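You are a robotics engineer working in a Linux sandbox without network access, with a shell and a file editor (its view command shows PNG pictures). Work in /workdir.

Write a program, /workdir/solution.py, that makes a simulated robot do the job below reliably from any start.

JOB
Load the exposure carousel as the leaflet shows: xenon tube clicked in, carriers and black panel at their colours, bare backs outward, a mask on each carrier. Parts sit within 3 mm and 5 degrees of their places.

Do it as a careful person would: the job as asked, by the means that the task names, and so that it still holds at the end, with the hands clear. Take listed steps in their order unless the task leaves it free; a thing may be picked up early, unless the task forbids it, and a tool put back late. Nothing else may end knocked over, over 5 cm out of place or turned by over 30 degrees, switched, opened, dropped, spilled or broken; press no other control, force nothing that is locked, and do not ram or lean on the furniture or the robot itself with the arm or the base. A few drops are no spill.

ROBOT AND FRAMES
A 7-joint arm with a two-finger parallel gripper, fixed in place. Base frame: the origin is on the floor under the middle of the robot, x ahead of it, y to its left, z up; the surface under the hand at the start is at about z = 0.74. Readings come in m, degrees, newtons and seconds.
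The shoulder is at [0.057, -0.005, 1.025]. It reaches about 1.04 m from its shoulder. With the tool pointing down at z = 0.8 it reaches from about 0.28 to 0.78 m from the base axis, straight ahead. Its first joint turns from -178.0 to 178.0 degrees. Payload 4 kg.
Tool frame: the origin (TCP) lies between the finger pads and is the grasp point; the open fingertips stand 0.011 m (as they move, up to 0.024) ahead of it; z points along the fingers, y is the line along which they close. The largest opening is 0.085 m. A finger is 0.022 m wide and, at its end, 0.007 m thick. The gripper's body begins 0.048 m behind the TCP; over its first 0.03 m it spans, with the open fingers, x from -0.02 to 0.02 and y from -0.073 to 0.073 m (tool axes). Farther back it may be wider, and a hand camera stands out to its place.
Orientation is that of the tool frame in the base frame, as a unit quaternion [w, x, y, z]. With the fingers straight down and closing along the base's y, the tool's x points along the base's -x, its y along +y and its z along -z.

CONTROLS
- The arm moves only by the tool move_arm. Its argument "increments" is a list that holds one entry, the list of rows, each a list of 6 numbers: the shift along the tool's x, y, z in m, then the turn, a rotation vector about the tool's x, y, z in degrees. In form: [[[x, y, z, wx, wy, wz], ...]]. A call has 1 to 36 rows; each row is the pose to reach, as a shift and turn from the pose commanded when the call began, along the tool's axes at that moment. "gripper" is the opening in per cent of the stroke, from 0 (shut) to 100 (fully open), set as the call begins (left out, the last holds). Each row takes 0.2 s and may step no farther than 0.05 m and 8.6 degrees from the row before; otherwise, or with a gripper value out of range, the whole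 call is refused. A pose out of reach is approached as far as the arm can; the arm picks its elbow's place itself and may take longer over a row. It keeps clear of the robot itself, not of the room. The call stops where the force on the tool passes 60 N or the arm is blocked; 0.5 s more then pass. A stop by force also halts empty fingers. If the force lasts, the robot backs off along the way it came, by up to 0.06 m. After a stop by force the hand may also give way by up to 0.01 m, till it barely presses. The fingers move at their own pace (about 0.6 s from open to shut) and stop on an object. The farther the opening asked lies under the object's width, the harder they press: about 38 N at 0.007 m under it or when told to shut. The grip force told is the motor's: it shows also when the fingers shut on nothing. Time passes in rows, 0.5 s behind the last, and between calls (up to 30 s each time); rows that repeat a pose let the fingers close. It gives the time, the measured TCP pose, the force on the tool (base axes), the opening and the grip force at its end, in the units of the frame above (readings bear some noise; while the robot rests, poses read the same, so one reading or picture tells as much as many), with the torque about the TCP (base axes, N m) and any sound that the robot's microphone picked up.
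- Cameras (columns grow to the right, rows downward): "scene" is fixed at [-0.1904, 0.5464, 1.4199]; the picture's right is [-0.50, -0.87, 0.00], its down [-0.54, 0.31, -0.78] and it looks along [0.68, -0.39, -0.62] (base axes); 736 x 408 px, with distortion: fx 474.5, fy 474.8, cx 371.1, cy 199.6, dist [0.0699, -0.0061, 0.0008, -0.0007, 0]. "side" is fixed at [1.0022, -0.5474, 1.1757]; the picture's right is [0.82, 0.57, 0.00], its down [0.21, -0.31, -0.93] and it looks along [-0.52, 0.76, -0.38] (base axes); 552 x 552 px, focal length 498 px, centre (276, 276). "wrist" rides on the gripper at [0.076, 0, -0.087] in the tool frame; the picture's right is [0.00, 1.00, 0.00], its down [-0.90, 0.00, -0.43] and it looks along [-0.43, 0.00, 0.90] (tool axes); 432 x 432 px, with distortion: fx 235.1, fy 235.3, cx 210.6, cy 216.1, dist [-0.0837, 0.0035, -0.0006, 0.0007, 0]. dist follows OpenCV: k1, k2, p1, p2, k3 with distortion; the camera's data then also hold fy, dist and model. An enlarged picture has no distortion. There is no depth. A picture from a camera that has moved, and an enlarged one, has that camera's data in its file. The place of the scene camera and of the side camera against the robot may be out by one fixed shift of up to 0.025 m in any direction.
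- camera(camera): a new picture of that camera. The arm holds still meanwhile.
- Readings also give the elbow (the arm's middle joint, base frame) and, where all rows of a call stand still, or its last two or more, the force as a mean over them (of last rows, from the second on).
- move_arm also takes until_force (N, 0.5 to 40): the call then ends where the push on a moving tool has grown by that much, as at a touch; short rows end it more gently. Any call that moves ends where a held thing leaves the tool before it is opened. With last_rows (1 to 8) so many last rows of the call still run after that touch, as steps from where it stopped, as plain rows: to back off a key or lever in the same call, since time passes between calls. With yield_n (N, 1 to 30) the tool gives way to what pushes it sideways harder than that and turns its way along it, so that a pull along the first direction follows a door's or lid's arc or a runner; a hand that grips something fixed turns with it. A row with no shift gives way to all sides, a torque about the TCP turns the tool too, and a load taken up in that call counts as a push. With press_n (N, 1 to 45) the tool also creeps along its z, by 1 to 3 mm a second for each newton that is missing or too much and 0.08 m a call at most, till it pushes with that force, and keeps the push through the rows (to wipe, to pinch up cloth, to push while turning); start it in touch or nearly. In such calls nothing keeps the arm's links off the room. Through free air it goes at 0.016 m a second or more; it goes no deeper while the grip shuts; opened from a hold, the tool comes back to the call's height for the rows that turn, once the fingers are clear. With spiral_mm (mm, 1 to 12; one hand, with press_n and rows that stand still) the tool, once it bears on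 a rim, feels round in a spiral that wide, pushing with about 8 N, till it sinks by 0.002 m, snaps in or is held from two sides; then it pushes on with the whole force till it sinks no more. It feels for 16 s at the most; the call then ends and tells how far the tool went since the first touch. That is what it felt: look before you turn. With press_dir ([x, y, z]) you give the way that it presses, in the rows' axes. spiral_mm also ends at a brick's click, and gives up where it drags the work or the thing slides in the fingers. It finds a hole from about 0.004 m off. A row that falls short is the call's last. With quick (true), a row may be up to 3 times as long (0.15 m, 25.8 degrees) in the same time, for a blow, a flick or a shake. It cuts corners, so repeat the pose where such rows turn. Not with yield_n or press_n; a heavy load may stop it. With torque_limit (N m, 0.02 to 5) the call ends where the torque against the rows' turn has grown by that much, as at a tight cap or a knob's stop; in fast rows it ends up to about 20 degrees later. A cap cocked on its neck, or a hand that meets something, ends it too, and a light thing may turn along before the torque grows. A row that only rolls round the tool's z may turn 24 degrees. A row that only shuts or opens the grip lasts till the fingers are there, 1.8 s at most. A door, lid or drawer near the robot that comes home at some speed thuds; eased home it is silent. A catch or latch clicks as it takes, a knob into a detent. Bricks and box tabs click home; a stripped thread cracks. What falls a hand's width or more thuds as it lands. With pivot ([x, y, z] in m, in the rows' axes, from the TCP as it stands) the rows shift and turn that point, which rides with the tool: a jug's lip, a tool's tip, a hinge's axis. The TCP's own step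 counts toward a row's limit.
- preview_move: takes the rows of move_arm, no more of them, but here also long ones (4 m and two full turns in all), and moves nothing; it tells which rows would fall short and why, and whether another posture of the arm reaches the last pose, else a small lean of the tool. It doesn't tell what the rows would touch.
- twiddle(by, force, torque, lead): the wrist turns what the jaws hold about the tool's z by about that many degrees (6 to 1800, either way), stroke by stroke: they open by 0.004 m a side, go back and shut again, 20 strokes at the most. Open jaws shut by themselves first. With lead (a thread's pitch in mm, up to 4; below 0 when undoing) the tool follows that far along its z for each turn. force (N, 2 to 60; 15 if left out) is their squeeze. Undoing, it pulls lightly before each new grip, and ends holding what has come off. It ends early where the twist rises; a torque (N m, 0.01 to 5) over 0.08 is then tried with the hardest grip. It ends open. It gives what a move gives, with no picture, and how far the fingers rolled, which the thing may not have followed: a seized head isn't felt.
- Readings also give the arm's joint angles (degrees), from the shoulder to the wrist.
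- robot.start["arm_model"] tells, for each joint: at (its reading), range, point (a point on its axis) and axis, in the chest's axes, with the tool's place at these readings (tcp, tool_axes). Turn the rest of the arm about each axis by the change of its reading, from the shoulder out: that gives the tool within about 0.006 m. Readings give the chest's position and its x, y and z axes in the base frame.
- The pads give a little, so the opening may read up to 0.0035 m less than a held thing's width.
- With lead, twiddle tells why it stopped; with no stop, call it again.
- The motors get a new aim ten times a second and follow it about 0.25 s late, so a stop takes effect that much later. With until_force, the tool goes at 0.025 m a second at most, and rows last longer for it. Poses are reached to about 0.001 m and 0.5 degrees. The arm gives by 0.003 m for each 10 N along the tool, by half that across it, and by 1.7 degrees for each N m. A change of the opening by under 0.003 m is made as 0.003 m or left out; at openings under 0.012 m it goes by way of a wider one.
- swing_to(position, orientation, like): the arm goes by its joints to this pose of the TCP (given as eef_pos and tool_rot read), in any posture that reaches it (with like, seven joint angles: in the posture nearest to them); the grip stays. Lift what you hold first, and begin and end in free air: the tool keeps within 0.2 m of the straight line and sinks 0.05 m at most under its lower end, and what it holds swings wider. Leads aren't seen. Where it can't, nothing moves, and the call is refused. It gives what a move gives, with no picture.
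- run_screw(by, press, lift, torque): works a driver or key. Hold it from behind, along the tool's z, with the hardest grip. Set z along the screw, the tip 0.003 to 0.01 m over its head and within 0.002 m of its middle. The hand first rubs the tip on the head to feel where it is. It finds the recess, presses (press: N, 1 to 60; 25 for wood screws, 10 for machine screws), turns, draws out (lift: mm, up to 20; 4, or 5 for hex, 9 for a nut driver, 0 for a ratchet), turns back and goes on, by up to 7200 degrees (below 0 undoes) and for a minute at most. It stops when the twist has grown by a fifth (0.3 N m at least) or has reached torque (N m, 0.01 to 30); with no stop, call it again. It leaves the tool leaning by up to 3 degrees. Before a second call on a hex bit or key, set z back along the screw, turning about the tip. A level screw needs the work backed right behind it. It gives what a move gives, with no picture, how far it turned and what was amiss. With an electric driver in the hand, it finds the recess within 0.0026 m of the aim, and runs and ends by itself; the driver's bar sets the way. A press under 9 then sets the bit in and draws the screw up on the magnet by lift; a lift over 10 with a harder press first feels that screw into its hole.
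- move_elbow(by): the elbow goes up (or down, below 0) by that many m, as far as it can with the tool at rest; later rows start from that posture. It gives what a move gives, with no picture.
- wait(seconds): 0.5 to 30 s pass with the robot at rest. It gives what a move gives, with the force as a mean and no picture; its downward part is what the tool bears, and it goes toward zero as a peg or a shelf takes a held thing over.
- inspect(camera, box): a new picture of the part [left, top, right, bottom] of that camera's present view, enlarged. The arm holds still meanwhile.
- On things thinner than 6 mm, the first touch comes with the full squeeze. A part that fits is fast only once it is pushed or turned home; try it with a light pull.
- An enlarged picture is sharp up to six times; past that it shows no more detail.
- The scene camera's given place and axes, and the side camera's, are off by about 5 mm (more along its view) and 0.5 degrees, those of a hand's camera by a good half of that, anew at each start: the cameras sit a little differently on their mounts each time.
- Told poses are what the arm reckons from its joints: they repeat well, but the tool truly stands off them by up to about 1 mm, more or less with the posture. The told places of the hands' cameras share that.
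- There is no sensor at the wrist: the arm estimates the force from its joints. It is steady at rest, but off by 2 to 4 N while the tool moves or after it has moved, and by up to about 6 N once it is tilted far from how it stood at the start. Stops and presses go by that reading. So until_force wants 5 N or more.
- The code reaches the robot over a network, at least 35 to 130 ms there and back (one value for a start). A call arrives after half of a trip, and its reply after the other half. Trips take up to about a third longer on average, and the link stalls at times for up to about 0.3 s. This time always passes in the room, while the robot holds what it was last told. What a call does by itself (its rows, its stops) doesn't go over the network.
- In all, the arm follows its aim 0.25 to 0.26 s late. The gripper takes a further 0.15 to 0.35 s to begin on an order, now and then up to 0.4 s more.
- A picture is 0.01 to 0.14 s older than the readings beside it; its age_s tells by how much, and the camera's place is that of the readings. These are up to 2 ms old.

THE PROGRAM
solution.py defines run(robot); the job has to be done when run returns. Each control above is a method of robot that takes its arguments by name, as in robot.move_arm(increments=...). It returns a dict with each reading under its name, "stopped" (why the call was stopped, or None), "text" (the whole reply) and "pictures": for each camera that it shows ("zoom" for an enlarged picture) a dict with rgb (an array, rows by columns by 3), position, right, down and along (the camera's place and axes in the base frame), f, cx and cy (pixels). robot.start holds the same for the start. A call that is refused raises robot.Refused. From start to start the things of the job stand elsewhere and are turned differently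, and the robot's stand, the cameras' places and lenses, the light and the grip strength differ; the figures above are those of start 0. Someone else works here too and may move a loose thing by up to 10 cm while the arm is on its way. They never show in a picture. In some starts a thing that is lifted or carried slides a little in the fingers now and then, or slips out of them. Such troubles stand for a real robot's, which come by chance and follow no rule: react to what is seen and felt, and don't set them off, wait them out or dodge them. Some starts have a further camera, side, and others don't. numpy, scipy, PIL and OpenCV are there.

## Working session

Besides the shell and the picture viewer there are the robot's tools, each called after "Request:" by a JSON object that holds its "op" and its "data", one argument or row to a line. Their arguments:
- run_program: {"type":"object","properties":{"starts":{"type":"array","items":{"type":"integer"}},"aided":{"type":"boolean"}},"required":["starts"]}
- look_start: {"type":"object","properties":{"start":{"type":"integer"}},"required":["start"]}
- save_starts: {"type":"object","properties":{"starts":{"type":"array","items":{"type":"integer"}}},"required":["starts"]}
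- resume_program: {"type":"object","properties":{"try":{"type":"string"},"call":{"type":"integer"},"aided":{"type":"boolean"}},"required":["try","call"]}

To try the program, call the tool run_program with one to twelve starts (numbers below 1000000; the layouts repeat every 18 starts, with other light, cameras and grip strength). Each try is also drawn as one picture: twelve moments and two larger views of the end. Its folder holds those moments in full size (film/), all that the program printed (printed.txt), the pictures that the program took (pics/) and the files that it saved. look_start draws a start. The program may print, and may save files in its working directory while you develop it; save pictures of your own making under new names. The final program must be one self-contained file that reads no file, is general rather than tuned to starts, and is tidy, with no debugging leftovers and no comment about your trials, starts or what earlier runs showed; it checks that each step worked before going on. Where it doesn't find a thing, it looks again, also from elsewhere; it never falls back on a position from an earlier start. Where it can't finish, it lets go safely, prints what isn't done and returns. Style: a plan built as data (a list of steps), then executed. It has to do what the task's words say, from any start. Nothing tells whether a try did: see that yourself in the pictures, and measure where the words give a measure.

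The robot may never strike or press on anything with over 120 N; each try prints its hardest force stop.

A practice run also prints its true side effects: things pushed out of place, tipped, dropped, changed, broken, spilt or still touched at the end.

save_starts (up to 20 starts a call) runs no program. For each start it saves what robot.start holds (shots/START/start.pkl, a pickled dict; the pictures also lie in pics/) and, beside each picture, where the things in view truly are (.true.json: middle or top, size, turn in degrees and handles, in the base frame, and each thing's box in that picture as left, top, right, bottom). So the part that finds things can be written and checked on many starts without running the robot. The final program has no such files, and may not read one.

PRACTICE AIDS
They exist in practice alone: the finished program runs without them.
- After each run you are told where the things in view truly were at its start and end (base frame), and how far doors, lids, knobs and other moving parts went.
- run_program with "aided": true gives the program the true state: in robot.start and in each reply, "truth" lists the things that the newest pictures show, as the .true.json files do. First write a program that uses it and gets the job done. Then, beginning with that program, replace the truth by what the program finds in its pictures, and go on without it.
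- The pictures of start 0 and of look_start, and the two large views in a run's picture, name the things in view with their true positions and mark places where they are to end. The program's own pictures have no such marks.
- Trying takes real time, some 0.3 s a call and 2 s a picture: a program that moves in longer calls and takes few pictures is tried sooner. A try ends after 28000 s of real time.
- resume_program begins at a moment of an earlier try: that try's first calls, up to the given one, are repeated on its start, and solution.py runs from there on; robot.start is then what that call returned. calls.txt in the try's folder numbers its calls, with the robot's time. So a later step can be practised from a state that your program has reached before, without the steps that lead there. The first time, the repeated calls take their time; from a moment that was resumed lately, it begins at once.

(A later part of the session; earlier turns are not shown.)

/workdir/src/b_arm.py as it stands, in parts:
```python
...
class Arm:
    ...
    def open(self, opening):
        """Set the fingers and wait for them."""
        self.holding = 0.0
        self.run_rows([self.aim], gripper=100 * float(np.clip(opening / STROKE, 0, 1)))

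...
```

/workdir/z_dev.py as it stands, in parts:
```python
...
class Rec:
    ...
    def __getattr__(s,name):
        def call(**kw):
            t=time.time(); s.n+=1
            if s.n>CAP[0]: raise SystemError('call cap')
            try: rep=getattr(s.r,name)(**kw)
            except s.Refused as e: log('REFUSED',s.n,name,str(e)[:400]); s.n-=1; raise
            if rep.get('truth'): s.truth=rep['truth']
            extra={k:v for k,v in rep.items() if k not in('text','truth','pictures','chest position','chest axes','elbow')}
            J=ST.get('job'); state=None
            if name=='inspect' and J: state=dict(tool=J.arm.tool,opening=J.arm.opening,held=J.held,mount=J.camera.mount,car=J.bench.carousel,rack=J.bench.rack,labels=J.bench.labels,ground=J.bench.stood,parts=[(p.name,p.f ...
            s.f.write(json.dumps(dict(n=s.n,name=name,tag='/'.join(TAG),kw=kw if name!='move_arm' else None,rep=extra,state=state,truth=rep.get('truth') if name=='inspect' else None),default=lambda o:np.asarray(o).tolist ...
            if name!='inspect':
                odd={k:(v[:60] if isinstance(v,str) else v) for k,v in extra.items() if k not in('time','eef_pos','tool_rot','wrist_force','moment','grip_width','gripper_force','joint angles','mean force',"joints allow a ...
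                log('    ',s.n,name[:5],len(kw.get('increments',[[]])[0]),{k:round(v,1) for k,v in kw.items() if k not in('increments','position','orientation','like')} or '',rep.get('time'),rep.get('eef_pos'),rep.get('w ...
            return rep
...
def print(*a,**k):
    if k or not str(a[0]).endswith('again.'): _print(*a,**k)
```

```bash
cd /workdir && sed -i "s/if k not in('increments','position','orientation','like')} or ''/if k not in('increments','position','orientation','like','press_dir')} or ''/" z_dev.py && grep -c press_dir z_dev.py; cat o2.txt | tail -5; ps aux | grep python | head; cat show.py; cat t22.py; cat t24.py; cat t25.py; cat t26.py
```

```text
1
013_start0 69 tube 97 0.70 d2; 013_start0 140 cylinder 90 0.32 d258; 013_start0 230 cover 0 0.90 d1; 013_start0 528 purple 90 0.90 d1; 013_start0 673 orange 90 0.90 d0; 013_start0 920 mask 0 0.83 d1; 013_start10 98 cylinder 95 0.70 d1; 013_start10 166 cover 0 0.90 d1; 013_start10 376 blue 90 0.87 d2; 013_start10 619 black 6 0.66 d3; 013_start10 870 black 90 0.81 d2; 013_start10 904 black 90 0.82 d1; 013_start10 1012 mask 90 0.86 d1; 013_start12 103 cylinder 0 0.63 d1; 013_start12 175 cover 177 0.65 d2; 013_start12 437 purple 105 0.47 d106; 013_start12 580 purple 90 0.86 d2; 013_start12 692 red 90 0.90 d1; 013_start12 827 black 87 0.69 d1; 013_start14 70 tube 0 0.70 d1; 013_start14 172 cover 0 0.89 d2; 013_start14 243 green 90 0.85 d2; 013_start14 520 red 90 0.87 d2; 013_start14 618 purple 6 0.68 d2; 013_start14 657 purple 90 0.89 d2; 013_start14 793 black 90 0.83 d2; 013_start14 1074 orange 90 0.75 d2; 013_start14 1169 green 90 0.89 d2; 013_start2 94 cylinder 90 0.69 d1; 013_start2 169 cover 0 0.89 d1; 013_start3 67 tube 96 0.75 d1; 013_start3 199 cover 0 0.87 d1; 013_start3 303 blue 90 0.90 d1; 013_start3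 467 yellow 6 0.73 d1; 013_start3 643 black 90 0.79 d1; 013_start3 794 mask 90 0.77 d1; 013_start3 833 mask 90 0.85 d1; 013_start3 907 mask 90 0.82 d1; 013_start3 943 mask 90 0.81 d2; 013_start5 70 tube 0 0.68 d0; 013_start5 166 cover 35 0.87 d1; 013_start5 428 purple 90 0.89 d1; 013_start5 537 black 90 0.76 d1; 013_start5 602 black 90 0.75 d0; 013_start5 743 orange 90 0.91 d1; 013_start5 829 orange 4 0.72 d3; 013_start5 1193 black 90 0.75 d1; 013_start8 171 green 90 0.89 d1; 013_start8 275 blue 96 0.62 d2; 013_start8 345 yellow 21 0.46 d73; 013_start8 553 purple 6 0.68 d1; 013_start8 856 mask 90 0.86 d1; 013_start8 1004 mask 90 0.86 d1; 50
agent     7472  0.0  0.0   4320  2644 ?        S    01:43   0:00 grep python
from dev import *
def stateview(f,r):
    st=r['state']; p=json.load(open(f[:-4]+'.json')); p['rgb']=cv2.imread(f)[...,::-1].copy()
    tool=np.array(st['tool'])
    return View(p,np.array(st['mount']),[(tool,hand_boxes(st['opening'])[:-2])]), st
def draw(im,v,outline,frame,col):
    e=outline(carry(inverse(frame),v.eye)); P=carry(frame,e[:,:3]); ok=v.shows(P)
    for q,o in zip(v.project(P),ok):
        if o: cv2.circle(im,(int(q[0]*16),int(q[1]*16)),20,col,-1,cv2.LINE_AA,4)
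def byn(run): return {n:(t,f,r) for n,t,f,r in pics(run)}
class _R: pass
def jobfrom(st,s=0):
    r=_R(); r.start=load(s); J=Job(r); B=J.bench
    B.carousel,B.rack,B.labels=np.array(st['car']),np.array(st['rack']),st['labels']; J.camera.mount=np.array(st['mount'])
    for p,(n,f,pl) in zip(B.parts,st['parts']): p.frame=None if f is None else np.array(f); p.step=Step(n,n if n in COLOURS else None) if pl else None
    B.stood=[np.array(g) for g in st['ground']] if 'ground' in st else [p.middle() for p in B.parts if p.frame is not None and p.kind in (MASK,COVER,CYLINDER)]
    return J
from show import *
def at(run,n,s=1):
    P=[p for p in pics('runs/'+run) if p[0]<=n]; return jobfrom(P[-1][3]['state'],s)
if __name__=='__main__':
    J=at('012_start1',500); B=J.bench
    p=B.loose('orange')[0]; print(desc(p.frame)); G=list(B.grips(p))
    print([(g.side,round(slant(g.hold)),round(g.cost)) for g in G])
    st=Step('orange','orange',mouth=SLOT_TOP)
    S_=B.stands(p); print(len(S_))
    things=B.obstacles(p)
    for g in G:
        if slant(g.hold)>62: continue
        row=[]
        for pl in B.seats(st)+S_:
            tool=pl.frame@g.hold; row.append('%.0f/%.0f'%(J.arm.strain(shift(z=pl.mouth+.015)@tool),1000*clearance(tool,g.width+RELEASE_GAP,things)))
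        print(g.side,round(slant(g.hold)),*row)
    J=at('012_start1',430); B=J.bench; p=B.loose('red')[0]; print(desc(p.frame),[(g.side,round(slant(g.hold)),round(g.cost)) for g in B.grips(p)])
from t21 import *
def cases(pat):
    for run in sorted(glob.glob(pat)):
        for g in rings(run):
            P=g['pics']; name=g['name']
            if len(P)<8: continue
            st=P[0][2]['state']; known=[carry(np.array(q[1]),(0,0,KINDS[q[0]].height/2)) for q in st['parts'] if q[0]==name and q[1] is not None]
            T=[x for n,f,r in P[:8] for x in (r['truth'] or []) if x['name'].startswith(KEY.get(name,name)) and all(length(np.array(x['centre'])-k)>0.012 for k in known)]
            yield run,name,P,st,(T[-1] if T else None)
if __name__=='__main__':
  which=sys.argv[1].split(','); sel=sys.argv[3].split(',') if len(sys.argv)>3 else None
  for run,name,P,st,t in cases(sys.argv[2]):
    if not(name in which or 'carrier' in which and name in COLOURS) or sel and str(P[0][0]) not in sel: continue
    t0=time.time(); J=jobfrom(st); B=J.bench; k=KINDS[name]; part=B.lost(name)[0]
    V=[stateview(f,r)[0] for n,f,r in P[:8]]; spot=np.mean([v.eye for v in V[:4]],axis=0); spot[2]=TABLE_Z
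    step=Step(name,name if k is CARRIER else None,mouth=SLOT_TOP); mid=lambda f:carry(f,k.height/2*UP)
    C=J.candidates(part,V[:4],seek_fallen(B.evidence(part,V[:4]),k,spot,0.18)+(B.niches(part,step) if k is not MASK else []))
    near=[f for s,f in C if length(f[:3,3]-C[0][1][:3,3])<0.07]
    C2=J.candidates(part,V[4:]+V[:4:2],near*2)
    def d(C):
        C=distinct([f for s,f in C],np.array([s for s,f in C]),k.box[0]*(0,1,1),0.012)
        return ' '.join('%.0f(d%.0f t%.0f)'%(100*s,1000*length(mid(f)-t['centre']) if t else -1,angle_between(f[:3,2],UP)) for s,f in C[:2])
    print(run[5:8],run[14:],P[0][0],name[:3],'T%s'%(t and t['tilt']),d(C),'|',d(C2),'%.0fs'%(time.time()-t0),flush=True)
# cache found poses of recorded falls
from falls import *
import t24
out=[]; seen=[]
if sys.argv[1]=='a':
  F=falls(sorted(glob.glob('runs/010_*')))
  for i,f in enumerate(F):
    t=f['true']
    if not t or t['centre'][2]<.7: continue
    V=[stateview(fn,r)[0] for n,fn,r in f['g']]; k=KINDS[f['name']]
    if sum(v.shows(np.array([t['centre']]),20)[0] for v in V)<2: continue
    J=jobfrom(f['state']); B=J.bench; part=[p for p in B.parts if p.name==f['name'] and p.frame is None][0]
    C=J.candidates(part,V,seek_fallen(Evidence(V,f['name'],B.floor),k,f['spot'],0.18))
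    C=[(s,c) for s,c in C if length(carry(c,(0,0,k.height/2))-t['centre'])<0.008]
    if C: out.append(dict(tag='010_%s_%d'%(f['run'][14:],i),s=int(f['run'][14:]),st=f['state'],name=f['name'],frame=C[0][1],score=C[0][0],tilt=t['tilt']))
else:
  for run,name,P,st,t in t24.cases(sys.argv[2]):
    if not t or any(length(np.array(t['centre'])-c)<0.004 for c in seen) or t['tilt']<3 and name in COLOURS: continue
    seen.append(np.array(t['centre']))
    J=jobfrom(st); B=J.bench; k=KINDS[name]; part=B.lost(name)[0]
    V=[stateview(f,r)[0] for n,f,r in P[:8]]; spot=np.mean([v.eye for v in V[:4]],axis=0); spot[2]=TABLE_Z
    step=Step(name,name if k is CARRIER else None,mouth=SLOT_TOP)
    C=J.candidates(part,V[:4],seek_fallen(B.evidence(part,V[:4]),k,spot,0.18)+(B.niches(part,step) if k is not MASK else []))
    C=J.candidates(part,V[4:]+V[:4:2],[f for s,f in C if length(f[:3,3]-C[0][1][:3,3])<0.07]*2)
    print(run[5:],P[0][0],name,t['tilt'],'%.2f d%.0f'%(C[0][0],1000*length(carry(C[0][1],(0,0,k.height/2))-t['centre'])),end='; ',flush=True)
    if C[0][0]>0.5 and length(carry(C[0][1],(0,0,k.height/2))-t['centre'])<0.008: out.append(dict(tag='%s_%s_%d'%(run[5:8],run[14:],P[0][0]),s=int(run[14:]),st=st,name=name,frame=C[0][1],score=C[0][0],tilt=t and t['tilt']))
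pickle.dump(out,open('falls_%s.pkl'%sys.argv[1],'wb')); print(len(out))
from t14 import *
def setup(c):
    st=dict(c['st']); st.pop('ground',None); J=jobfrom(st,c['s']); B=J.bench
    B.stood=[np.array([*t['centre'][:2],.74]) for t in json.load(open('runs/%s_start%d/truth0.json'%(c['tag'][:3],c['s']))) if t['name'][:6] in('cover ','filter')]
    plan=make_plan(B); steps={(s.part,s.slot):s for s in plan}
    part=[p for p in B.parts if p.name==c['name'] and p.frame is None][0]; part.frame=c['frame']; part.step=None
    if c['tag'][:3]=='010':   # rebuild the state as it would be at that step
        for s in plan:
            if s.part==c['name']: break
            p=next(p for p in B.parts if p.name==s.part); p.frame=B.seats(s)[0].frame; p.step=s
        for p in B.parts:
            if p.frame is None and p.kind is CARRIER: p.frame=B.slot(p.name); p.step=steps[p.name,p.name]
            elif p.frame is None: p.step=Step('x')
        part.step=None
    else:
        for p in B.parts:
            if p.step: p.step=steps[p.name,p.name if p.kind is CARRIER else None] if p.kind is not MASK else steps['mask',min(HUES,key=lambda h:length(B.slot(h)[:3,3]-p.frame[:3,3]))]
    return J,plan,part
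def solve(c):
    J,plan,part=setup(c); B=J.bench; out=[]
    plan=[s for s in plan if KINDS[s.part] is part.kind and (s.slot is None or next(p for p in B.parts if p.name==s.slot).frame is not None)]
    for s in plan:
        if s.part!=part.name and part.kind is CARRIER: s.failures=0
    plan.sort(key=lambda s:s.part!=part.name)
    def make(m,step):
        if isinstance(m,Drag): m.part.frame=B.set_flat(m.part.kind,shift(*m.way)@m.part.frame); out.append('D%.0f/%.0f'%(m.cost,1000*length(m.way))); return
        p=m.grip.part; sl=slant(p.frame@m.grip.flip@m.grip.hold); cr,foot,ok,w=sim(J,m); p.step=step if m.place.final else None
        if p is part or not m.place.final: out.append('%s%s%.0f%s%s'%('' if p is part else p.name[:3]+':','F' if m.place.final else 'S' if m.place.frame[2,2]>.9 else 'B',m.cost,'' if ok else 'H','' if w<9 else '!'))
        else: out.append('.')
        if part.step: raise StopIteration
    J.make=make; J.search=lambda p,s:setattr(p,'frame',getattr(p,'was',None)); 
    def lose(self,spot): self.was=self.frame; self.frame=None
    Part.lose=lose; J.sits_right=lambda *a:True
    try: J.execute(plan)
    except StopIteration: pass
    except Trouble as e: out.append('FAIL')
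    return ' '.join(out).replace('. ','.')
def cases(): return pickle.load(open('falls_a.pkl','rb'))+pickle.load(open('falls_b.pkl','rb'))+pickle.load(open('falls_c.pkl','rb'))
if __name__=='__main__':
  for i,c in enumerate(cases()):
    if len(sys.argv)>2 and str(i) not in sys.argv[2].split(','): continue
    if i%2!=int(sys.argv[1]) and sys.argv[1]!='2': continue
    t=time.time(); print('%d %s t%.0f: %s %.0fs'%(i,c['name'][:3],angle_between(c['frame'][:3,2],UP),solve(c),time.time()-t),end='; ',flush=True)
```

```bash
cd /workdir && cut -c1-260 runs/014_start5/log.txt | tail -40; ls runs/014_start5 runs; python3 - <<'E'
import json
for run,ns in (('013_start5',(500,520,537,540)),('014_start5',range(1,40))):
    for l in open('/workdir/runs/%s/rec.jsonl'%run):
        r=json.loads(l)
        if r['name']=='inspect' and r.get('truth') and (run=='014_start5' or 470<r['n']<545):
            print(run,r['n'],[(t['name'],t['centre'],t['yaw'],t['tilt']) for t in r['truth'] if t['name'].startswith('orange')])
E
```

```text
     537 move_ 6 {'until_force': 15} 1790.4 [0.3076, 0.4675, 0.7936] [1.4, 0.8, 0.1] 0.0 31.3 [71, 46, 15, 88, -14, 48, -21] 
     538 move_ 6 {'until_force': 6} 1792.3 [0.3078, 0.4677, 0.782] [1.7, 1.4, 1.4] 0.0 30.6 [71, 47, 15, 88, -14, 46, -21] {'stopped': 'stopped in row 6: the force on the tool changed by as much a'}
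CRASH Traceback (most recent call last):
  File "solution.py", line 2225, in run
    try: _run(ST['rec'])
         ~~~~^^^^^^^^^^^
  File "solution.py", line 2244, in _run
    try: J.execute(todo[:1] if 'mask' in lost else todo); J.execute([s for s in plan if s.part in COLOURS and s.part not in lost and s.slot in ST.get('cleared',())]); print('done',lost)
         ~~~~~~~~~^^^^^^^^^^^^^^^^^^^^^^^^^^^^^^^^^^^^^^
  File "solution.py", line 2115, in execute
    self.perform(step)
    ~~~~~~~~~~~~^^^^^^
  File "solution.py", line 2196, in g
    r=f(self,*a,**k)
  File "solution.py", line 2104, in perform
    self.make(self.bench.next_move(step), step)
    ~~~~~~~~~^^^^^^^^^^^^^^^^^^^^^^^^^^^^^^^^^^
  File "solution.py", line 2074, in make
    self.drag(move) if dragged else self.transfer(move, step)
    ~~~~~~~~~^^^^^^
  File "solution.py", line 2196, in g
    r=f(self,*a,**k)
  File "solution.py", line 1885, in drag
    arm.line(shift(*drag.way) @ arm.aim, 0.006, press_n=10, press_dir=(-arm.aim[2, :3]).tolist())
    ~~~~~~~~^^^^^^^^^^^^^^^^^^^^^^^^^^^^^^^^^^^^^^^^^^^^^^^^^^^^^^^^^^^^^^^^^^^^^^^^^^^^^^^^^^^^^
  File "solution.py", line 333, in line
    return self.follow([goal], step, **options)
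           ~~~~~~~~~~~^^^^^^^^^^^^^^^^^^^^^^^^^
  File "solution.py", line 329, in follow
    return all(self.run_rows(poses[i:i + 20], **options) for i in range(0, len(poses), 20))
  File "solution.py", line 329, in <genexpr>
    return all(self.run_rows(poses[i:i + 20], **options) for i in range(0, len(poses), 20))
               ~~~~~~~~~~~~~^^^^^^^^^^^^^^^^^^^^^^^^^^^^
  File "solution.py", line 321, in run_rows
    reply = self.robot.move_arm(increments=[rows], **options)
  File "solution.py", line 2178, in call
    log('    ',s.n,name[:5],len(kw.get('increments',[[]])[0]),{k:round(v,1) for k,v in kw.items() if k not in('increments','position','orientation','like')} or '',rep.get('time'),rep.get('eef_pos'),rep.get('wrist_force'),rep.get('grip_width'),rep.get('gripper_
                                                                 ~~~~~^^^^^
TypeError: type list doesn't define __round__ method

runs:
002_start4
003_start4
004_start4
005_start22
005_start4
005_start40
006_start4
007_start0
007_start1
007_start11
007_start13
007_start2
007_start3
007_start5
007_start6
007_start7
007_start9
008_start0
008_start1
008_start2
008_start3
009_start0
009_start1
009_start2
009_start3
010_start10
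010_start5
010_start6
010_start7
010_start8
010_start9
011_start0
011_start2
011_start3
011_start4
011_start5
011_start6
012_start1
012_start6
012_start7
012_start9
013_start0
013_start10
013_start12
013_start14
013_start2
013_start3
013_start5
013_start8
014_start5

runs/014_start5:
calls.txt
film
film.png
log.txt
pics
printed.txt
rec.jsonl
solution.py
truth0.json
013_start5 476 [('orange specimen carrier', [0.314, 0.544, 0.81], -53.0, 0)]
013_start5 480 [('orange specimen carrier', [0.314, 0.544, 0.81], -53.0, 0)]
013_start5 502 [('orange specimen carrier', [0.314, 0.544, 0.81], -53.0, 0)]
013_start5 503 [('orange specimen carrier', [0.314, 0.544, 0.81], -53.0, 0)]
013_start5 514 [('orange specimen carrier', [0.314, 0.544, 0.81], -53.0, 0)]
013_start5 517 [('orange specimen carrier', [0.314, 0.544, 0.81], -53.0, 0)]
013_start5 520 [('orange specimen carrier', [0.314, 0.544, 0.81], -53.0, 0)]
013_start5 537 [('orange specimen carrier', [0.314, 0.544, 0.81], -53.0, 0)]
013_start5 539 [('orange specimen carrier', [0.314, 0.544, 0.81], -53.0, 0)]
013_start5 541 [('orange specimen carrier', [0.314, 0.544, 0.81], -53.0, 0)]
013_start5 543 [('orange specimen carrier', [0.314, 0.544, 0.81], -53.0, 0)]
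014_start5 2 [('orange specimen carrier', [0.314, 0.544, 0.81], -53.0, 0)]
014_start5 4 [('orange specimen carrier', [0.314, 0.544, 0.81], -53.0, 0)]
014_start5 6 [('orange specimen carrier', [0.314, 0.544, 0.81], -53.0, 0)]
014_start5 8 [('orange specimen carrier', [0.314, 0.544, 0.81], -53.0, 0)]
014_start5 10 [('orange specimen carrier', [0.314, 0.544, 0.81], -53.0, 0)]
014_start5 12 [('orange specimen carrier', [0.314, 0.544, 0.81], -53.0, 0)]
014_start5 14 [('orange specimen carrier', [0.314, 0.544, 0.81], -53.0, 0)]
014_start5 16 [('orange specimen carrier', [0.314, 0.544, 0.81], -53.0, 0)]
014_start5 18 [('orange specimen carrier', [0.314, 0.544, 0.81], -53.0, 0)]
014_start5 20 [('orange specimen carrier', [0.314, 0.544, 0.81], -53.0, 0)]
014_start5 22 [('orange specimen carrier', [0.314, 0.544, 0.81], -53.0, 0)]
014_start5 24 [('orange specimen carrier', [0.314, 0.544, 0.81], -53.0, 0)]
014_start5 26 [('orange specimen carrier', [0.314, 0.544, 0.81], -53.0, 0)]
014_start5 28 [('orange specimen carrier', [0.314, 0.544, 0.81], -53.0, 0)]
014_start5 30 [('orange specimen carrier', [0.314, 0.544, 0.81], -53.0, 0)]
014_start5 32 [('orange specimen carrier', [0.314, 0.544, 0.81], -53.0, 0)]
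014_start5 35 [('orange specimen carrier', [0.314, 0.544, 0.81], -53.0, 0)]
014_start5 38 [('orange specimen carrier', [0.314, 0.544, 0.81], -53.0, 0)]
014_start5 50 [('orange specimen carrier', [0.314, 0.544, 0.81], -53.0, 0)]
014_start5 52 [('orange specimen carrier', [0.314, 0.544, 0.81], -53.0, 0)]
014_start5 54 [('orange specimen carrier', [0.314, 0.544, 0.81], -53.0, 0)]
014_start5 56 [('orange specimen carrier', [0.314, 0.544, 0.81], -53.0, 0)]
014_start5 58 [('orange specimen carrier', [0.314, 0.544, 0.81], -53.0, 0)]
014_start5 60 [('orange specimen carrier', [0.314, 0.544, 0.81], -53.0, 0)]
014_start5 62 [('orange specimen carrier', [0.314, 0.544, 0.81], -53.0, 0)]
014_start5 64 [('orange specimen carrier', [0.314, 0.544, 0.81], -53.0, 0)]
014_start5 68 [('orange specimen carrier', [0.314, 0.544, 0.81], -53.0, 0)]
014_start5 72 [('orange specimen carrier', [0.314, 0.544, 0.81], -53.0, 0)]
014_start5 79 [('orange specimen carrier', [0.314, 0.544, 0.81], -53.0, 0)]
014_start5 81 [('orange specimen carrier', [0.314, 0.544, 0.81], -53.0, 0)]
014_start5 83 [('orange specimen carrier', [0.314, 0.544, 0.81], -53.0, 0)]
014_start5 85 [('orange specimen carrier', [0.314, 0.544, 0.81], -53.0, 0)]
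014_start5 87 [('orange specimen carrier', [0.314, 0.544, 0.81], -53.0, 0)]
014_start5 89 [('orange specimen carrier', [0.314, 0.544, 0.81], -53.0, 0)]
014_start5 91 [('orange specimen carrier', [0.314, 0.544, 0.81], -53.0, 0)]
014_start5 93 [('orange specimen carrier', [0.314, 0.544, 0.81], -53.0, 0)]
014_start5 97 [('orange specimen carrier', [0.314, 0.544, 0.81], -53.0, 0)]
014_start5 100 [('orange specimen carrier', [0.314, 0.544, 0.81], -53.0, 0)]
014_start5 108 [('orange specimen carrier', [0.314, 0.544, 0.81], -53.0, 0)]
014_start5 110 [('orange specimen carrier', [0.314, 0.544, 0.81], -53.0, 0)]
014_start5 112 [('orange specimen carrier', [0.314, 0.544, 0.81], -53.0, 0)]
014_start5 114 [('orange specimen carrier', [0.314, 0.544, 0.81], -53.0, 0)]
014_start5 116 [('orange specimen carrier', [0.314, 0.544, 0.81], -53.0, 0)]
014_start5 118 [('orange specimen carrier', [0.314, 0.544, 0.81], -53.0, 0)]
014_start5 120 [('orange specimen carrier', [0.314, 0.544, 0.81], -53.0, 0)]
014_start5 122 [('orange specimen carrier', [0.314, 0.544, 0.81], -53.0, 0)]
014_start5 126 [('orange specimen carrier', [0.314, 0.544, 0.81], -53.0, 0)]
014_start5 129 [('orange specimen carrier', [0.314, 0.544, 0.81], -53.0, 0)]
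014_start5 143 [('orange specimen carrier', [0.312, 0.548, 0.81], -51.0, 0)]
014_start5 145 [('orange specimen carrier', [0.312, 0.548, 0.81], -51.0, 0)]
014_start5 147 [('orange specimen carrier', [0.312, 0.548, 0.81], -51.0, 0)]
014_start5 149 [('orange specimen carrier', [0.312, 0.548, 0.81], -51.0, 0)]
014_start5 151 [('orange specimen carrier', [0.312, 0.548, 0.81], -51.0, 0)]
014_start5 153 [('orange specimen carrier', [0.312, 0.548, 0.81], -51.0, 0)]
014_start5 155 [('orange specimen carrier', [0.312, 0.548, 0.81], -51.0, 0)]
014_start5 157 [('orange specimen carrier', [0.312, 0.548, 0.81], -51.0, 0)]
014_start5 161 [('orange specimen carrier', [0.312, 0.548, 0.81], -51.0, 0)]
014_start5 164 [('orange specimen carrier', [0.312, 0.548, 0.81], -51.0, 0)]
014_start5 173 [('orange specimen carrier', [0.313, 0.55, 0.81], -50.0, 0)]
014_start5 175 [('orange specimen carrier', [0.313, 0.55, 0.81], -50.0, 0)]
014_start5 177 [('orange specimen carrier', [0.313, 0.55, 0.81], -50.0, 0)]
014_start5 179 [('orange specimen carrier', [0.313, 0.55, 0.81], -50.0, 0)]
014_start5 181 [('orange specimen carrier', [0.313, 0.55, 0.81], -50.0, 0)]
014_start5 183 [('orange specimen carrier', [0.313, 0.55, 0.81], -50.0, 0)]
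014_start5 185 [('orange specimen carrier', [0.313, 0.55, 0.81], -50.0, 0)]
014_start5 187 [('orange specimen carrier', [0.313, 0.55, 0.81], -50.0, 0)]
014_start5 191 [('orange specimen carrier', [0.313, 0.55, 0.81], -50.0, 0)]
014_start5 195 [('orange specimen carrier', [0.313, 0.55, 0.81], -50.0, 0)]
014_start5 206 [('orange specimen carrier', [0.309, 0.546, 0.81], -51.0, 0)]
014_start5 208 [('orange specimen carrier', [0.309, 0.546, 0.81], -51.0, 0)]
014_start5 210 [('orange specimen carrier', [0.309, 0.546, 0.81], -51.0, 0)]
014_start5 212 [('orange specimen carrier', [0.309, 0.546, 0.81], -51.0, 0)]
014_start5 214 [('orange specimen carrier', [0.309, 0.546, 0.81], -51.0, 0)]
014_start5 216 [('orange specimen carrier', [0.309, 0.546, 0.81], -51.0, 0)]
014_start5 218 [('orange specimen carrier', [0.309, 0.546, 0.81], -51.0, 0)]
014_start5 220 [('orange specimen carrier', [0.309, 0.546, 0.81], -51.0, 0)]
014_start5 224 [('orange specimen carrier', [0.309, 0.546, 0.81], -51.0, 0)]
014_start5 228 [('orange specimen carrier', [0.309, 0.546, 0.81], -51.0, 0)]
014_start5 236 [('orange specimen carrier', [0.311, 0.548, 0.81], -50.0, 0)]
014_start5 238 [('orange specimen carrier', [0.311, 0.548, 0.81], -50.0, 0)]
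014_start5 240 [('orange specimen carrier', [0.311, 0.548, 0.81], -50.0, 0)]
014_start5 242 [('orange specimen carrier', [0.311, 0.548, 0.81], -50.0, 0)]
014_start5 244 [('orange specimen carrier', [0.311, 0.548, 0.81], -50.0, 0)]
014_start5 246 [('orange specimen carrier', [0.311, 0.548, 0.81], -50.0, 0)]
014_start5 248 [('orange specimen carrier', [0.311, 0.548, 0.81], -50.0, 0)]
014_start5 250 [('orange specimen carrier', [0.311, 0.548, 0.81], -50.0, 0)]
014_start5 254 [('orange specimen carrier', [0.311, 0.548, 0.81], -50.0, 0)]
014_start5 258 [('orange specimen carrier', [0.311, 0.548, 0.81], -50.0, 0)]
014_start5 266 [('orange specimen carrier', [0.311, 0.548, 0.81], -50.0, 0)]
014_start5 268 [('orange specimen carrier', [0.311, 0.548, 0.81], -50.0, 0)]
014_start5 270 [('orange specimen carrier', [0.311, 0.548, 0.81], -50.0, 0)]
014_start5 272 [('orange specimen carrier', [0.311, 0.548, 0.81], -50.0, 0)]
014_start5 275 [('orange specimen carrier', [0.311, 0.548, 0.81], -50.0, 0)]
014_start5 277 [('orange specimen carrier', [0.311, 0.548, 0.81], -50.0, 0)]
014_start5 279 [('orange specimen carrier', [0.311, 0.548, 0.81], -50.0, 0)]
014_start5 281 [('orange specimen carrier', [0.311, 0.548, 0.81], -50.0, 0)]
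014_start5 285 [('orange specimen carrier', [0.311, 0.548, 0.81], -50.0, 0)]
014_start5 289 [('orange specimen carrier', [0.311, 0.548, 0.81], -50.0, 0)]
014_start5 297 [('orange specimen carrier', [0.311, 0.548, 0.81], -50.0, 0)]
014_start5 299 [('orange specimen carrier', [0.311, 0.548, 0.81], -50.0, 0)]
014_start5 301 [('orange specimen carrier', [0.311, 0.548, 0.81], -50.0, 0)]
014_start5 303 [('orange specimen carrier', [0.311, 0.548, 0.81], -50.0, 0)]
014_start5 306 [('orange specimen carrier', [0.311, 0.548, 0.81], -50.0, 0)]
014_start5 308 [('orange specimen carrier', [0.311, 0.548, 0.81], -50.0, 0)]
014_start5 310 [('orange specimen carrier', [0.311, 0.548, 0.81], -50.0, 0)]
014_start5 312 [('orange specimen carrier', [0.311, 0.548, 0.81], -50.0, 0)]
014_start5 316 [('orange specimen carrier', [0.311, 0.548, 0.81], -50.0, 0)]
014_start5 319 [('orange specimen carrier', [0.311, 0.548, 0.81], -50.0, 0)]
014_start5 328 [('orange specimen carrier', [0.311, 0.548, 0.81], -50.0, 0)]
014_start5 330 [('orange specimen carrier', [0.311, 0.548, 0.81], -50.0, 0)]
014_start5 332 [('orange specimen carrier', [0.311, 0.548, 0.81], -50.0, 0)]
014_start5 334 [('orange specimen carrier', [0.311, 0.548, 0.81], -50.0, 0)]
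014_start5 336 [('orange specimen carrier', [0.311, 0.548, 0.81], -50.0, 0)]
014_start5 338 [('orange specimen carrier', [0.311, 0.548, 0.81], -50.0, 0)]
014_start5 340 [('orange specimen carrier', [0.311, 0.548, 0.81], -50.0, 0)]
014_start5 342 [('orange specimen carrier', [0.311, 0.548, 0.81], -50.0, 0)]
014_start5 346 [('orange specimen carrier', [0.311, 0.548, 0.81], -50.0, 0)]
014_start5 350 [('orange specimen carrier', [0.311, 0.548, 0.81], -50.0, 0)]
014_start5 363 [('orange specimen carrier', [0.31, 0.547, 0.81], -50.0, 6)]
014_start5 365 [('orange specimen carrier', [0.31, 0.547, 0.81], -50.0, 6)]
014_start5 367 [('orange specimen carrier', [0.31, 0.547, 0.81], -50.0, 6)]
014_start5 369 [('orange specimen carrier', [0.31, 0.547, 0.81], -50.0, 6)]
014_start5 371 [('orange specimen carrier', [0.31, 0.547, 0.81], -50.0, 6)]
014_start5 373 [('orange specimen carrier', [0.31, 0.547, 0.81], -50.0, 6)]
014_start5 375 [('orange specimen carrier', [0.31, 0.547, 0.81], -50.0, 6)]
014_start5 377 [('orange specimen carrier', [0.31, 0.547, 0.81], -50.0, 6)]
014_start5 381 [('orange specimen carrier', [0.31, 0.547, 0.81], -50.0, 6)]
014_start5 384 [('orange specimen carrier', [0.31, 0.547, 0.81], -50.0, 6)]
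014_start5 395 [('orange specimen carrier', [0.312, 0.549, 0.81], -49.0, 6)]
014_start5 397 [('orange specimen carrier', [0.312, 0.549, 0.81], -49.0, 6)]
014_start5 399 [('orange specimen carrier', [0.312, 0.549, 0.81], -49.0, 6)]
014_start5 401 [('orange specimen carrier', [0.312, 0.549, 0.81], -49.0, 6)]
014_start5 403 [('orange specimen carrier', [0.312, 0.549, 0.81], -49.0, 6)]
014_start5 405 [('orange specimen carrier', [0.312, 0.549, 0.81], -49.0, 6)]
014_start5 407 [('orange specimen carrier', [0.312, 0.549, 0.81], -49.0, 6)]
014_start5 409 [('orange specimen carrier', [0.312, 0.549, 0.81], -49.0, 6)]
014_start5 413 [('orange specimen carrier', [0.312, 0.549, 0.81], -49.0, 6)]
014_start5 416 [('orange specimen carrier', [0.312, 0.549, 0.81], -49.0, 6)]
014_start5 424 [('orange specimen carrier', [0.312, 0.549, 0.81], -49.0, 6)]
014_start5 426 [('orange specimen carrier', [0.312, 0.549, 0.81], -49.0, 6)]
014_start5 428 [('orange specimen carrier', [0.312, 0.549, 0.81], -49.0, 6)]
014_start5 430 [('orange specimen carrier', [0.312, 0.549, 0.81], -49.0, 6)]
014_start5 432 [('orange specimen carrier', [0.312, 0.549, 0.81], -49.0, 6)]
014_start5 434 [('orange specimen carrier', [0.312, 0.549, 0.81], -49.0, 6)]
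014_start5 436 [('orange specimen carrier', [0.312, 0.549, 0.81], -49.0, 6)]
014_start5 438 [('orange specimen carrier', [0.312, 0.549, 0.81], -49.0, 6)]
014_start5 441 [('orange specimen carrier', [0.312, 0.549, 0.81], -49.0, 6)]
014_start5 444 [('orange specimen carrier', [0.312, 0.549, 0.81], -49.0, 6)]
014_start5 458 [('orange specimen carrier', [0.298, 0.541, 0.81], -46.0, 5)]
014_start5 460 [('orange specimen carrier', [0.298, 0.541, 0.81], -46.0, 5)]
014_start5 462 [('orange specimen carrier', [0.298, 0.541, 0.81], -46.0, 5)]
014_start5 464 [('orange specimen carrier', [0.298, 0.541, 0.81], -46.0, 5)]
014_start5 466 [('orange specimen carrier', [0.298, 0.541, 0.81], -46.0, 5)]
014_start5 468 [('orange specimen carrier', [0.298, 0.541, 0.81], -46.0, 5)]
014_start5 470 [('orange specimen carrier', [0.298, 0.541, 0.81], -46.0, 5)]
014_start5 472 [('orange specimen carrier', [0.298, 0.541, 0.81], -46.0, 5)]
014_start5 476 [('orange specimen carrier', [0.298, 0.541, 0.81], -46.0, 5)]
014_start5 479 [('orange specimen carrier', [0.298, 0.541, 0.81], -46.0, 5)]
014_start5 490 [('orange specimen carrier', [0.298, 0.541, 0.81], -46.0, 5)]
014_start5 492 [('orange specimen carrier', [0.298, 0.541, 0.81], -46.0, 5)]
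014_start5 494 [('orange specimen carrier', [0.298, 0.541, 0.81], -46.0, 5)]
014_start5 496 [('orange specimen carrier', [0.298, 0.541, 0.81], -46.0, 5)]
014_start5 498 [('orange specimen carrier', [0.298, 0.541, 0.81], -46.0, 5)]
014_start5 500 [('orange specimen carrier', [0.298, 0.541, 0.81], -46.0, 5)]
014_start5 502 [('orange specimen carrier', [0.298, 0.541, 0.81], -46.0, 5)]
014_start5 504 [('orange specimen carrier', [0.298, 0.541, 0.81], -46.0, 5)]
014_start5 508 [('orange specimen carrier', [0.298, 0.541, 0.81], -46.0, 5)]
014_start5 511 [('orange specimen carrier', [0.298, 0.541, 0.81], -46.0, 5)]
014_start5 520 [('orange specimen carrier', [0.299, 0.543, 0.81], -45.0, 5)]
014_start5 522 [('orange specimen carrier', [0.299, 0.543, 0.81], -45.0, 5)]
014_start5 524 [('orange specimen carrier', [0.299, 0.543, 0.81], -45.0, 5)]
014_start5 526 [('orange specimen carrier', [0.299, 0.543, 0.81], -45.0, 5)]
014_start5 528 [('orange specimen carrier', [0.299, 0.543, 0.81], -45.0, 5)]
014_start5 530 [('orange specimen carrier', [0.299, 0.543, 0.81], -45.0, 5)]
014_start5 532 [('orange specimen carrier', [0.299, 0.543, 0.81], -45.0, 5)]
014_start5 534 [('orange specimen carrier', [0.299, 0.543, 0.81], -45.0, 5)]
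```

```bash
cd /workdir && cat lg2.sh lg.sh rw.sh; ./lg2.sh 014_start5 0 540 170 | grep -v "fit " | head -70
```

```text
#!/bin/bash
# lg2.sh run from to [width]
grep -v '^     \|^  fit\|^lower' runs/$1/log.txt | awk -v a=$2 -v b=$3 '{if($2+0>0)n=$2+0} n>=a&&n<=b' | sed 's/ cpu .*//; s/, / /g; s/TRUE-EST/T/; s/it slipped out of the fingers/slip/; s/\.0\b//g; s/candidates/cand/; s/next_move/mv/' | cut -c1-${4:-160}
#!/bin/bash
# mishaps and what followed
awk '/^!!|^FORCED|^GIVE|^REFUSED|^CRASH/{on=1} /^perform/{on=0; p=$0} on&&/^(!!|FORCED|GIVE|REFUSED|CRASH|search|candidates|next_move|examine|sits_right|enter)/{print}' $1/log.txt | sed 's/ cpu .*//; s/, / /g; s/TRUE-EST/T/; s/it slipped out of the fingers/slip/' | cut -c1-${2:-170}
#!/bin/bash
# raw calls: rw.sh run from to
grep '^     ' runs/$1/log.txt | awk -v a=$2 -v b=$3 '$1>=a&&$1<=b' | sed "s/^ *//; s/, / /g; s/'//g; s/move_ //; s/until_force/uf/; s/out of reach approached as far as the arm can/OOR/; s/ *{*stops so far: [0-9]*}//" | cut -c1-${4:-170}
perform 0 ===== black to the black slot
look_over 8 -> ([302.6 493.9 750] [0 0 -52.3]) []
cand 8 -> 4 [(0.77 [319 468 754] 89) (0.77 [318 468 754] 89) (0.77 [319 468 754] 89)]
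cand 16 -> 6 [(0.76 [318 468 754] 89) (0.76 [319 468 754] 89) (0.76 [318 468 754] 89)]
search 16 -> black ([290.5 521.4 754] [90 -0 28.3]) T [0.1 -0.5 -0] yaw 28/28.3 tilt 90/90
!! 16 black>black/mv no grip gets at the black
perform 16 ===== black to the black slot
look_over 24 -> ([302.6 493.9 750] [0 0 -52.3]) []
cand 24 -> 4 [(0.76 [319 468 754] 89) (0.76 [319 468 754] 89) (0.75 [318 468 754] 89)]
cand 32 -> 6 [(0.75 [319 468 754] 89) (0.75 [319 468 754] 89) (0.75 [318 468 754] 89)]
search 32 -> black ([290.8 521.3 754] [90 -0 28.2]) T [-0.2 -0.4 -0] yaw 28/28.2 tilt 90/90
mv 32 -> black cost 222.5+5.2 spot 0.102 side -90 tilt 45 slant 45/45 open 0.061 rel 0 final from [290.8 521.3 754]
examine 38 -> T [-0.3 0.2 0.1] yaw 28/27.5 tilt 90/90
!! 46 black>black/pick something is in the way of the fingers
look_over 56 -> ([302.6 493.9 750] [0 0 -52.3]) []
cand 56 -> 4 [(0.75 [319 468 754] 89) (0.75 [319 468 754] 89) (0.75 [319 468 754] 90)]
cand 64 -> 6 [(0.75 [319 468 754] 89) (0.75 [319 468 754] 89) (0.74 [319 468 754] 90)]
search 64 -> black ([291.2 521.2 754] [90 -0 28.2]) T [-0.6 0.7 -0] yaw 28/28.2 tilt 90/90
mv 64 -> black cost 232.3+4 spot 0.08 side 90 tilt 60 slant 30/60 open 0.052 rel 0 final from [291.2 521.2 754]
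examine 72 -> T [0.1 0.4 -0.1] yaw 28/28 tilt 90/90
!! 76 black>black/pick something is in the way of the fingers
look_over 85 -> ([302.6 493.9 750] [0 0 -52.3]) []
cand 85 -> 4 [(0.77 [319 468 754] 89) (0.76 [319 468 754] 90) (0.76 [319 468 754] 89)]
cand 93 -> 6 [(0.76 [319 468 754] 89) (0.76 [319 468 754] 90) (0.75 [319 468 754] 89)]
search 93 -> black ([290.9 521.4 754] [90 0 28.4]) T [-0.5 0.3 -0] yaw 28/28.4 tilt 90/90
mv 93 -> black cost 251.2+3.1 spot 0.102 side 90 tilt 60 slant 30/60 open 0.061 rel 0 final from [290.9 521.4 754]
examine 100 -> T [-0 0.3 -0] yaw 28/27.9 tilt 90/90
!! 105 black>black/pick something is in the way of the fingers
look_over 114 -> ([302.6 493.9 750] [0 0 -52.3]) []
cand 114 -> 4 [(0.76 [319 468 754] 89) (0.75 [319 468 754] 89) (0.75 [319 468 754] 89)]
cand 122 -> 6 [(0.75 [319 468 754] 89) (0.75 [319 468 754] 89) (0.75 [319 468 754] 89)]
search 122 -> black ([291.2 521.3 754] [90 -0 28.2]) T [-0.5 0.6 -0] yaw 28/28.2 tilt 90/90
mv 122 -> black cost 253.1+2 spot 0.102 side -90 tilt 38 slant 52/38 open 0.061 rel 0 final from [291.2 521.3 754]
examine 129 -> T [-0.7 1.6 -0.1] yaw 28/27.4 tilt 90/90
!! 138 black>black/pick the fingers did not close on it
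look_over 149 -> ([302.6 493.9 750] [0 0 -52.3]) []
cand 149 -> 4 [(0.71 [319 473 754] 89) (0.71 [318 473 754] 89) (0.71 [318 473 754] 89)]
cand 157 -> 6 [(0.7 [318 473 754] 89) (0.7 [318 473 754] 89) (0.7 [318 473 754] 90)]
search 157 -> black ([290.2 526.3 754] [90 -0 28.5]) T [-0.9 0.4 -0] yaw 28/28.5 tilt 90/90
mv 157 -> black cost 231.1+4.7 spot 0.06 side 90 tilt 60 slant 30/60 open 0.061 rel 0 final from [290.2 526.3 754]
examine 164 -> T [-0.6 -0 0] yaw 28/27.9 tilt 90/90
!! 170 black>black/pick something is in the way of the fingers
look_over 179 -> ([302.6 493.9 750] [0 0 -52.3]) []
cand 179 -> 4 [(0.72 [321 476 754] 90) (0.72 [321 476 754] 89) (0.71 [321 476 754] 89)]
cand 187 -> 6 [(0.69 [321 475 754] 90) (0.69 [321 475 754] 89) (0.69 [321 476 754] 89)]
search 187 -> black ([291.5 528.1 754] [90 -0 29.6]) T [-0.1 0.1 -0] yaw 29/29.6 tilt 90/90
mv 187 -> black cost 234.4+5.3 spot 0.035 side 90 tilt 53 slant 38/53 open 0.061 rel 0 final from [291.5 528.1 754]
examine 195 -> T [-0 0.9 0.1] yaw 29/29.1 tilt 90/90
!! 203 black>black/pick something is in the way of the fingers
look_over 212 -> ([302.6 493.9 750] [0 0 -52.3]) []
cand 212 -> 4 [(0.73 [316 472 754] 89) (0.73 [316 472 754] 89) (0.73 [316 472 754] 89)]
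cand 220 -> 6 [(0.7 [316 472 754] 89) (0.7 [316 472 754] 89) (0.7 [316 472 754] 89)]
search 220 -> black ([287.7 525 754] [90 -0 28.7]) T [-0.5 0.6 -0] yaw 28/28.7 tilt 90/90
mv 220 -> black cost 256.4+3.4 spot 0.08 side 90 tilt 53 slant 37/53 open 0.052 rel 0 final from [287.7 525 754]
examine 228 -> T [-0.2 0.3 -0] yaw 28/27.9 tilt 90/90
!! 233 black>black/pick something is in the way of the fingers
look_over 242 -> ([302.6 493.9 750] [0 0 -52.3]) []
cand 242 -> 4 [(0.71 [319 474 754] 89) (0.71 [319 474 754] 89) (0.7 [319 474 754] 89)]
cand 250 -> 6 [(0.7 [319 474 754] 89) (0.7 [319 474 754] 89) (0.7 [319 474 754] 89)]
search 250 -> black ([289.7 526.4 754] [90 -0 29.7]) T [-0.4 -0.3 -0] yaw 29/29.7 tilt 90/90
mv 250 -> black cost 258.5+1.5 spot 0.06 side 90 tilt 30 slant 60/30 open 0.061 rel 0 final from [289.7 526.4 754]
examine 258 -> T [-0.2 0.5 0.1] yaw 29/29.3 tilt 90/90
!! 262 black>black/pick something is in the way of the fingers
look_over 272 -> ([302.6 493.9 750] [0 0 -52.3]) []
cand 272 -> 4 [(0.72 [319 474 754] 89) (0.72 [319 474 754] 89) (0.72 [319 474 754] 89)]
cand 281 -> 6 [(0.7 [319 474 754] 89) (0.7 [319 474 754] 89) (0.7 [319 474 754] 89)]
search 281 -> black ([289.2 526 754] [90 0 30.2]) T [-0.3 -0.1 -0] yaw 29/30.2 tilt 90/90
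mv 281 -> black cost 280.4+1.5 spot 0.06 side 90 tilt 30 slant 60/30 open 0.061 rel 0 final from [289.2 526 754]
examine 289 -> T [-1 0.2 0.1] yaw 29/29.4 tilt 90/90
!! 293 black>black/pick something is in the way of the fingers
```

```bash
cd /workdir && ./lg2.sh 014_start5 290 540 150 | grep  "^mv\|^!!\|look_over\|drag" | head -50; ./rw.sh 014_start5 39 47 200
```

```text
!! 293 black>black/pick something is in the way of the fingers
look_over 303 -> ([302.6 493.9 750] [0 0 -52.3]) []
mv 312 -> black cost 254.1+2 spot 0.102 side -90 tilt 38 slant 52/38 open 0.052 rel 0 final from [289.6 526.6 754]
!! 323 black>black/pick something is in the way of the fingers
look_over 334 -> ([302.6 493.9 750] [0 0 -52.3]) []
mv 342 -> black cost 256.5+5.3 spot 0.035 side 90 tilt 53 slant 37/53 open 0.061 rel 0 final from [290 526.7 754]
!! 360 black>black/pick the fingers did not close on it
look_over 369 -> ([302.6 493.9 750] [0 0 -52.3]) []
mv 377 -> black cost 269.9+4.7 spot 0.08 side 90 tilt 60 slant 30/60 open 0.052 rel 0 final from [283.4 521.2 754]
!! 392 black>black/pick something is in the way of the fingers
look_over 401 -> ([302.6 493.9 750] [0 0 -52.3]) [('orange' 'T [-7.1 0.7 0.3] yaw -49/-52.3 tilt 6/6')]
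mv 409 -> black cost 294.5+3.2 spot 0.102 side 90 tilt 60 slant 30/60 open 0.052 rel 0 final from [286.4 522.9 754]
!! 421 black>black/pick something is in the way of the fingers
!! 422 black>black the black did not get to its seat
look_over 430 -> ([302.6 493.9 750] [0 0 -52.3]) [('orange' 'T [-7.1 0.7 0.3] yaw -49/-52.3 tilt 6/6')]
mv 438 -> black cost 253.4+63 spot 0.035 side 90 tilt 75 slant 15/15 open 0.061 rel 0 ('STAGE' ([718.9 256.5 744] [90 -0 -15])) from [286.1 523.5 754]
!! 455 black>black/pick the fingers did not close on it
look_over 464 -> ([302.6 493.9 750] [0 0 -52.3]) [('orange' 'T [-21.1 -7.3 0.3] yaw -46/-52.3 tilt 5/6')]
mv 472 -> black cost 253.1+2 spot 0.102 side -90 tilt 38 slant 53/38 open 0.061 rel 0 final from [271.1 513.4 754]
!! 485 black>black/pick something is in the way of the fingers
look_over 496 -> ([302.6 493.9 750] [0 0 -52.3]) [('orange' 'T [-21.1 -7.3 0.3] yaw -46/-52.3 tilt 5/6')]
mv 504 -> black cost 224.9+5.2 spot 0.06 side 90 tilt 60 slant 30/60 open 0.061 rel 0 final from [270.4 512.9 754]
!! 517 black>black/pick something is in the way of the fingers
look_over 526 -> ([302.6 493.9 750] [0 0 -52.3]) [('orange' 'T [-20.1 -5.3 0.3] yaw -45/-52.3 tilt 5/6')]
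mv 534 -> DRAG black 254.7 ([307.8 466.8 782.2] [180 0 30]) [0.0199 0.0024 0]
    self.drag(move) if dragged else self.transfer(move step)
  File "solution.py" line 1885 in drag
    arm.line(shift(*drag.way) @ arm.aim 0.006 press_n=10 press_dir=(-arm.aim[2 :3]).tolist())
39 1 {gripper: 71.8} 782.2 [0.3425 0.4244 0.7989] [3.0 0.0 0.1] 0.0607 0.1 [34 49 4 106 -71 52 -33] 
40 1 {uf: 15} 783.4 [0.3415 0.4238 0.7849] [1.4 -0.7 0.5] 0.0607 0.1 [34 50 5 107 -74 51 -30] 
41 1  784.1 [0.3423 0.4226 0.7852] [1.4 -0.1 0.2] 0.0607 0.0 [34 50 5 107 -74 51 -30] 
42 1  785.0 [0.343 0.4234 0.785] [1.5 0.0 0.5] 0.0607 0.1 [34 50 5 107 -73 51 -30] 
43 1  785.7 [0.3417 0.4227 0.7849] [2.5 -0.3 0.1] 0.0607 0.1 [34 50 5 107 -74 51 -30] 
44 1  786.5 [0.3428 0.4234 0.785] [2.3 0.9 -0.8] 0.0607 0.0 [34 50 5 107 -74 51 -30] 
45 5 {uf: 8} 787.7 [0.3424 0.4234 0.7805] [2.9 -0.5 0.0] 0.0607 0.0 [34 51 4 107 -74 51 -30] {stopped: stopped in row 3: the force on the tool changed by as much a}
46 1  788.5 [0.3424 0.4235 0.7846] [2.9 -0.4 -2.1] 0.0607 0.0 [34 50 4 107 -74 51 -30] 
47 6  790.2 [0.3423 0.4232 0.9303] [2.1 0.2 -1.1] 0.0607 0.0 [36 33 8 104 -60 61 -53] 
```

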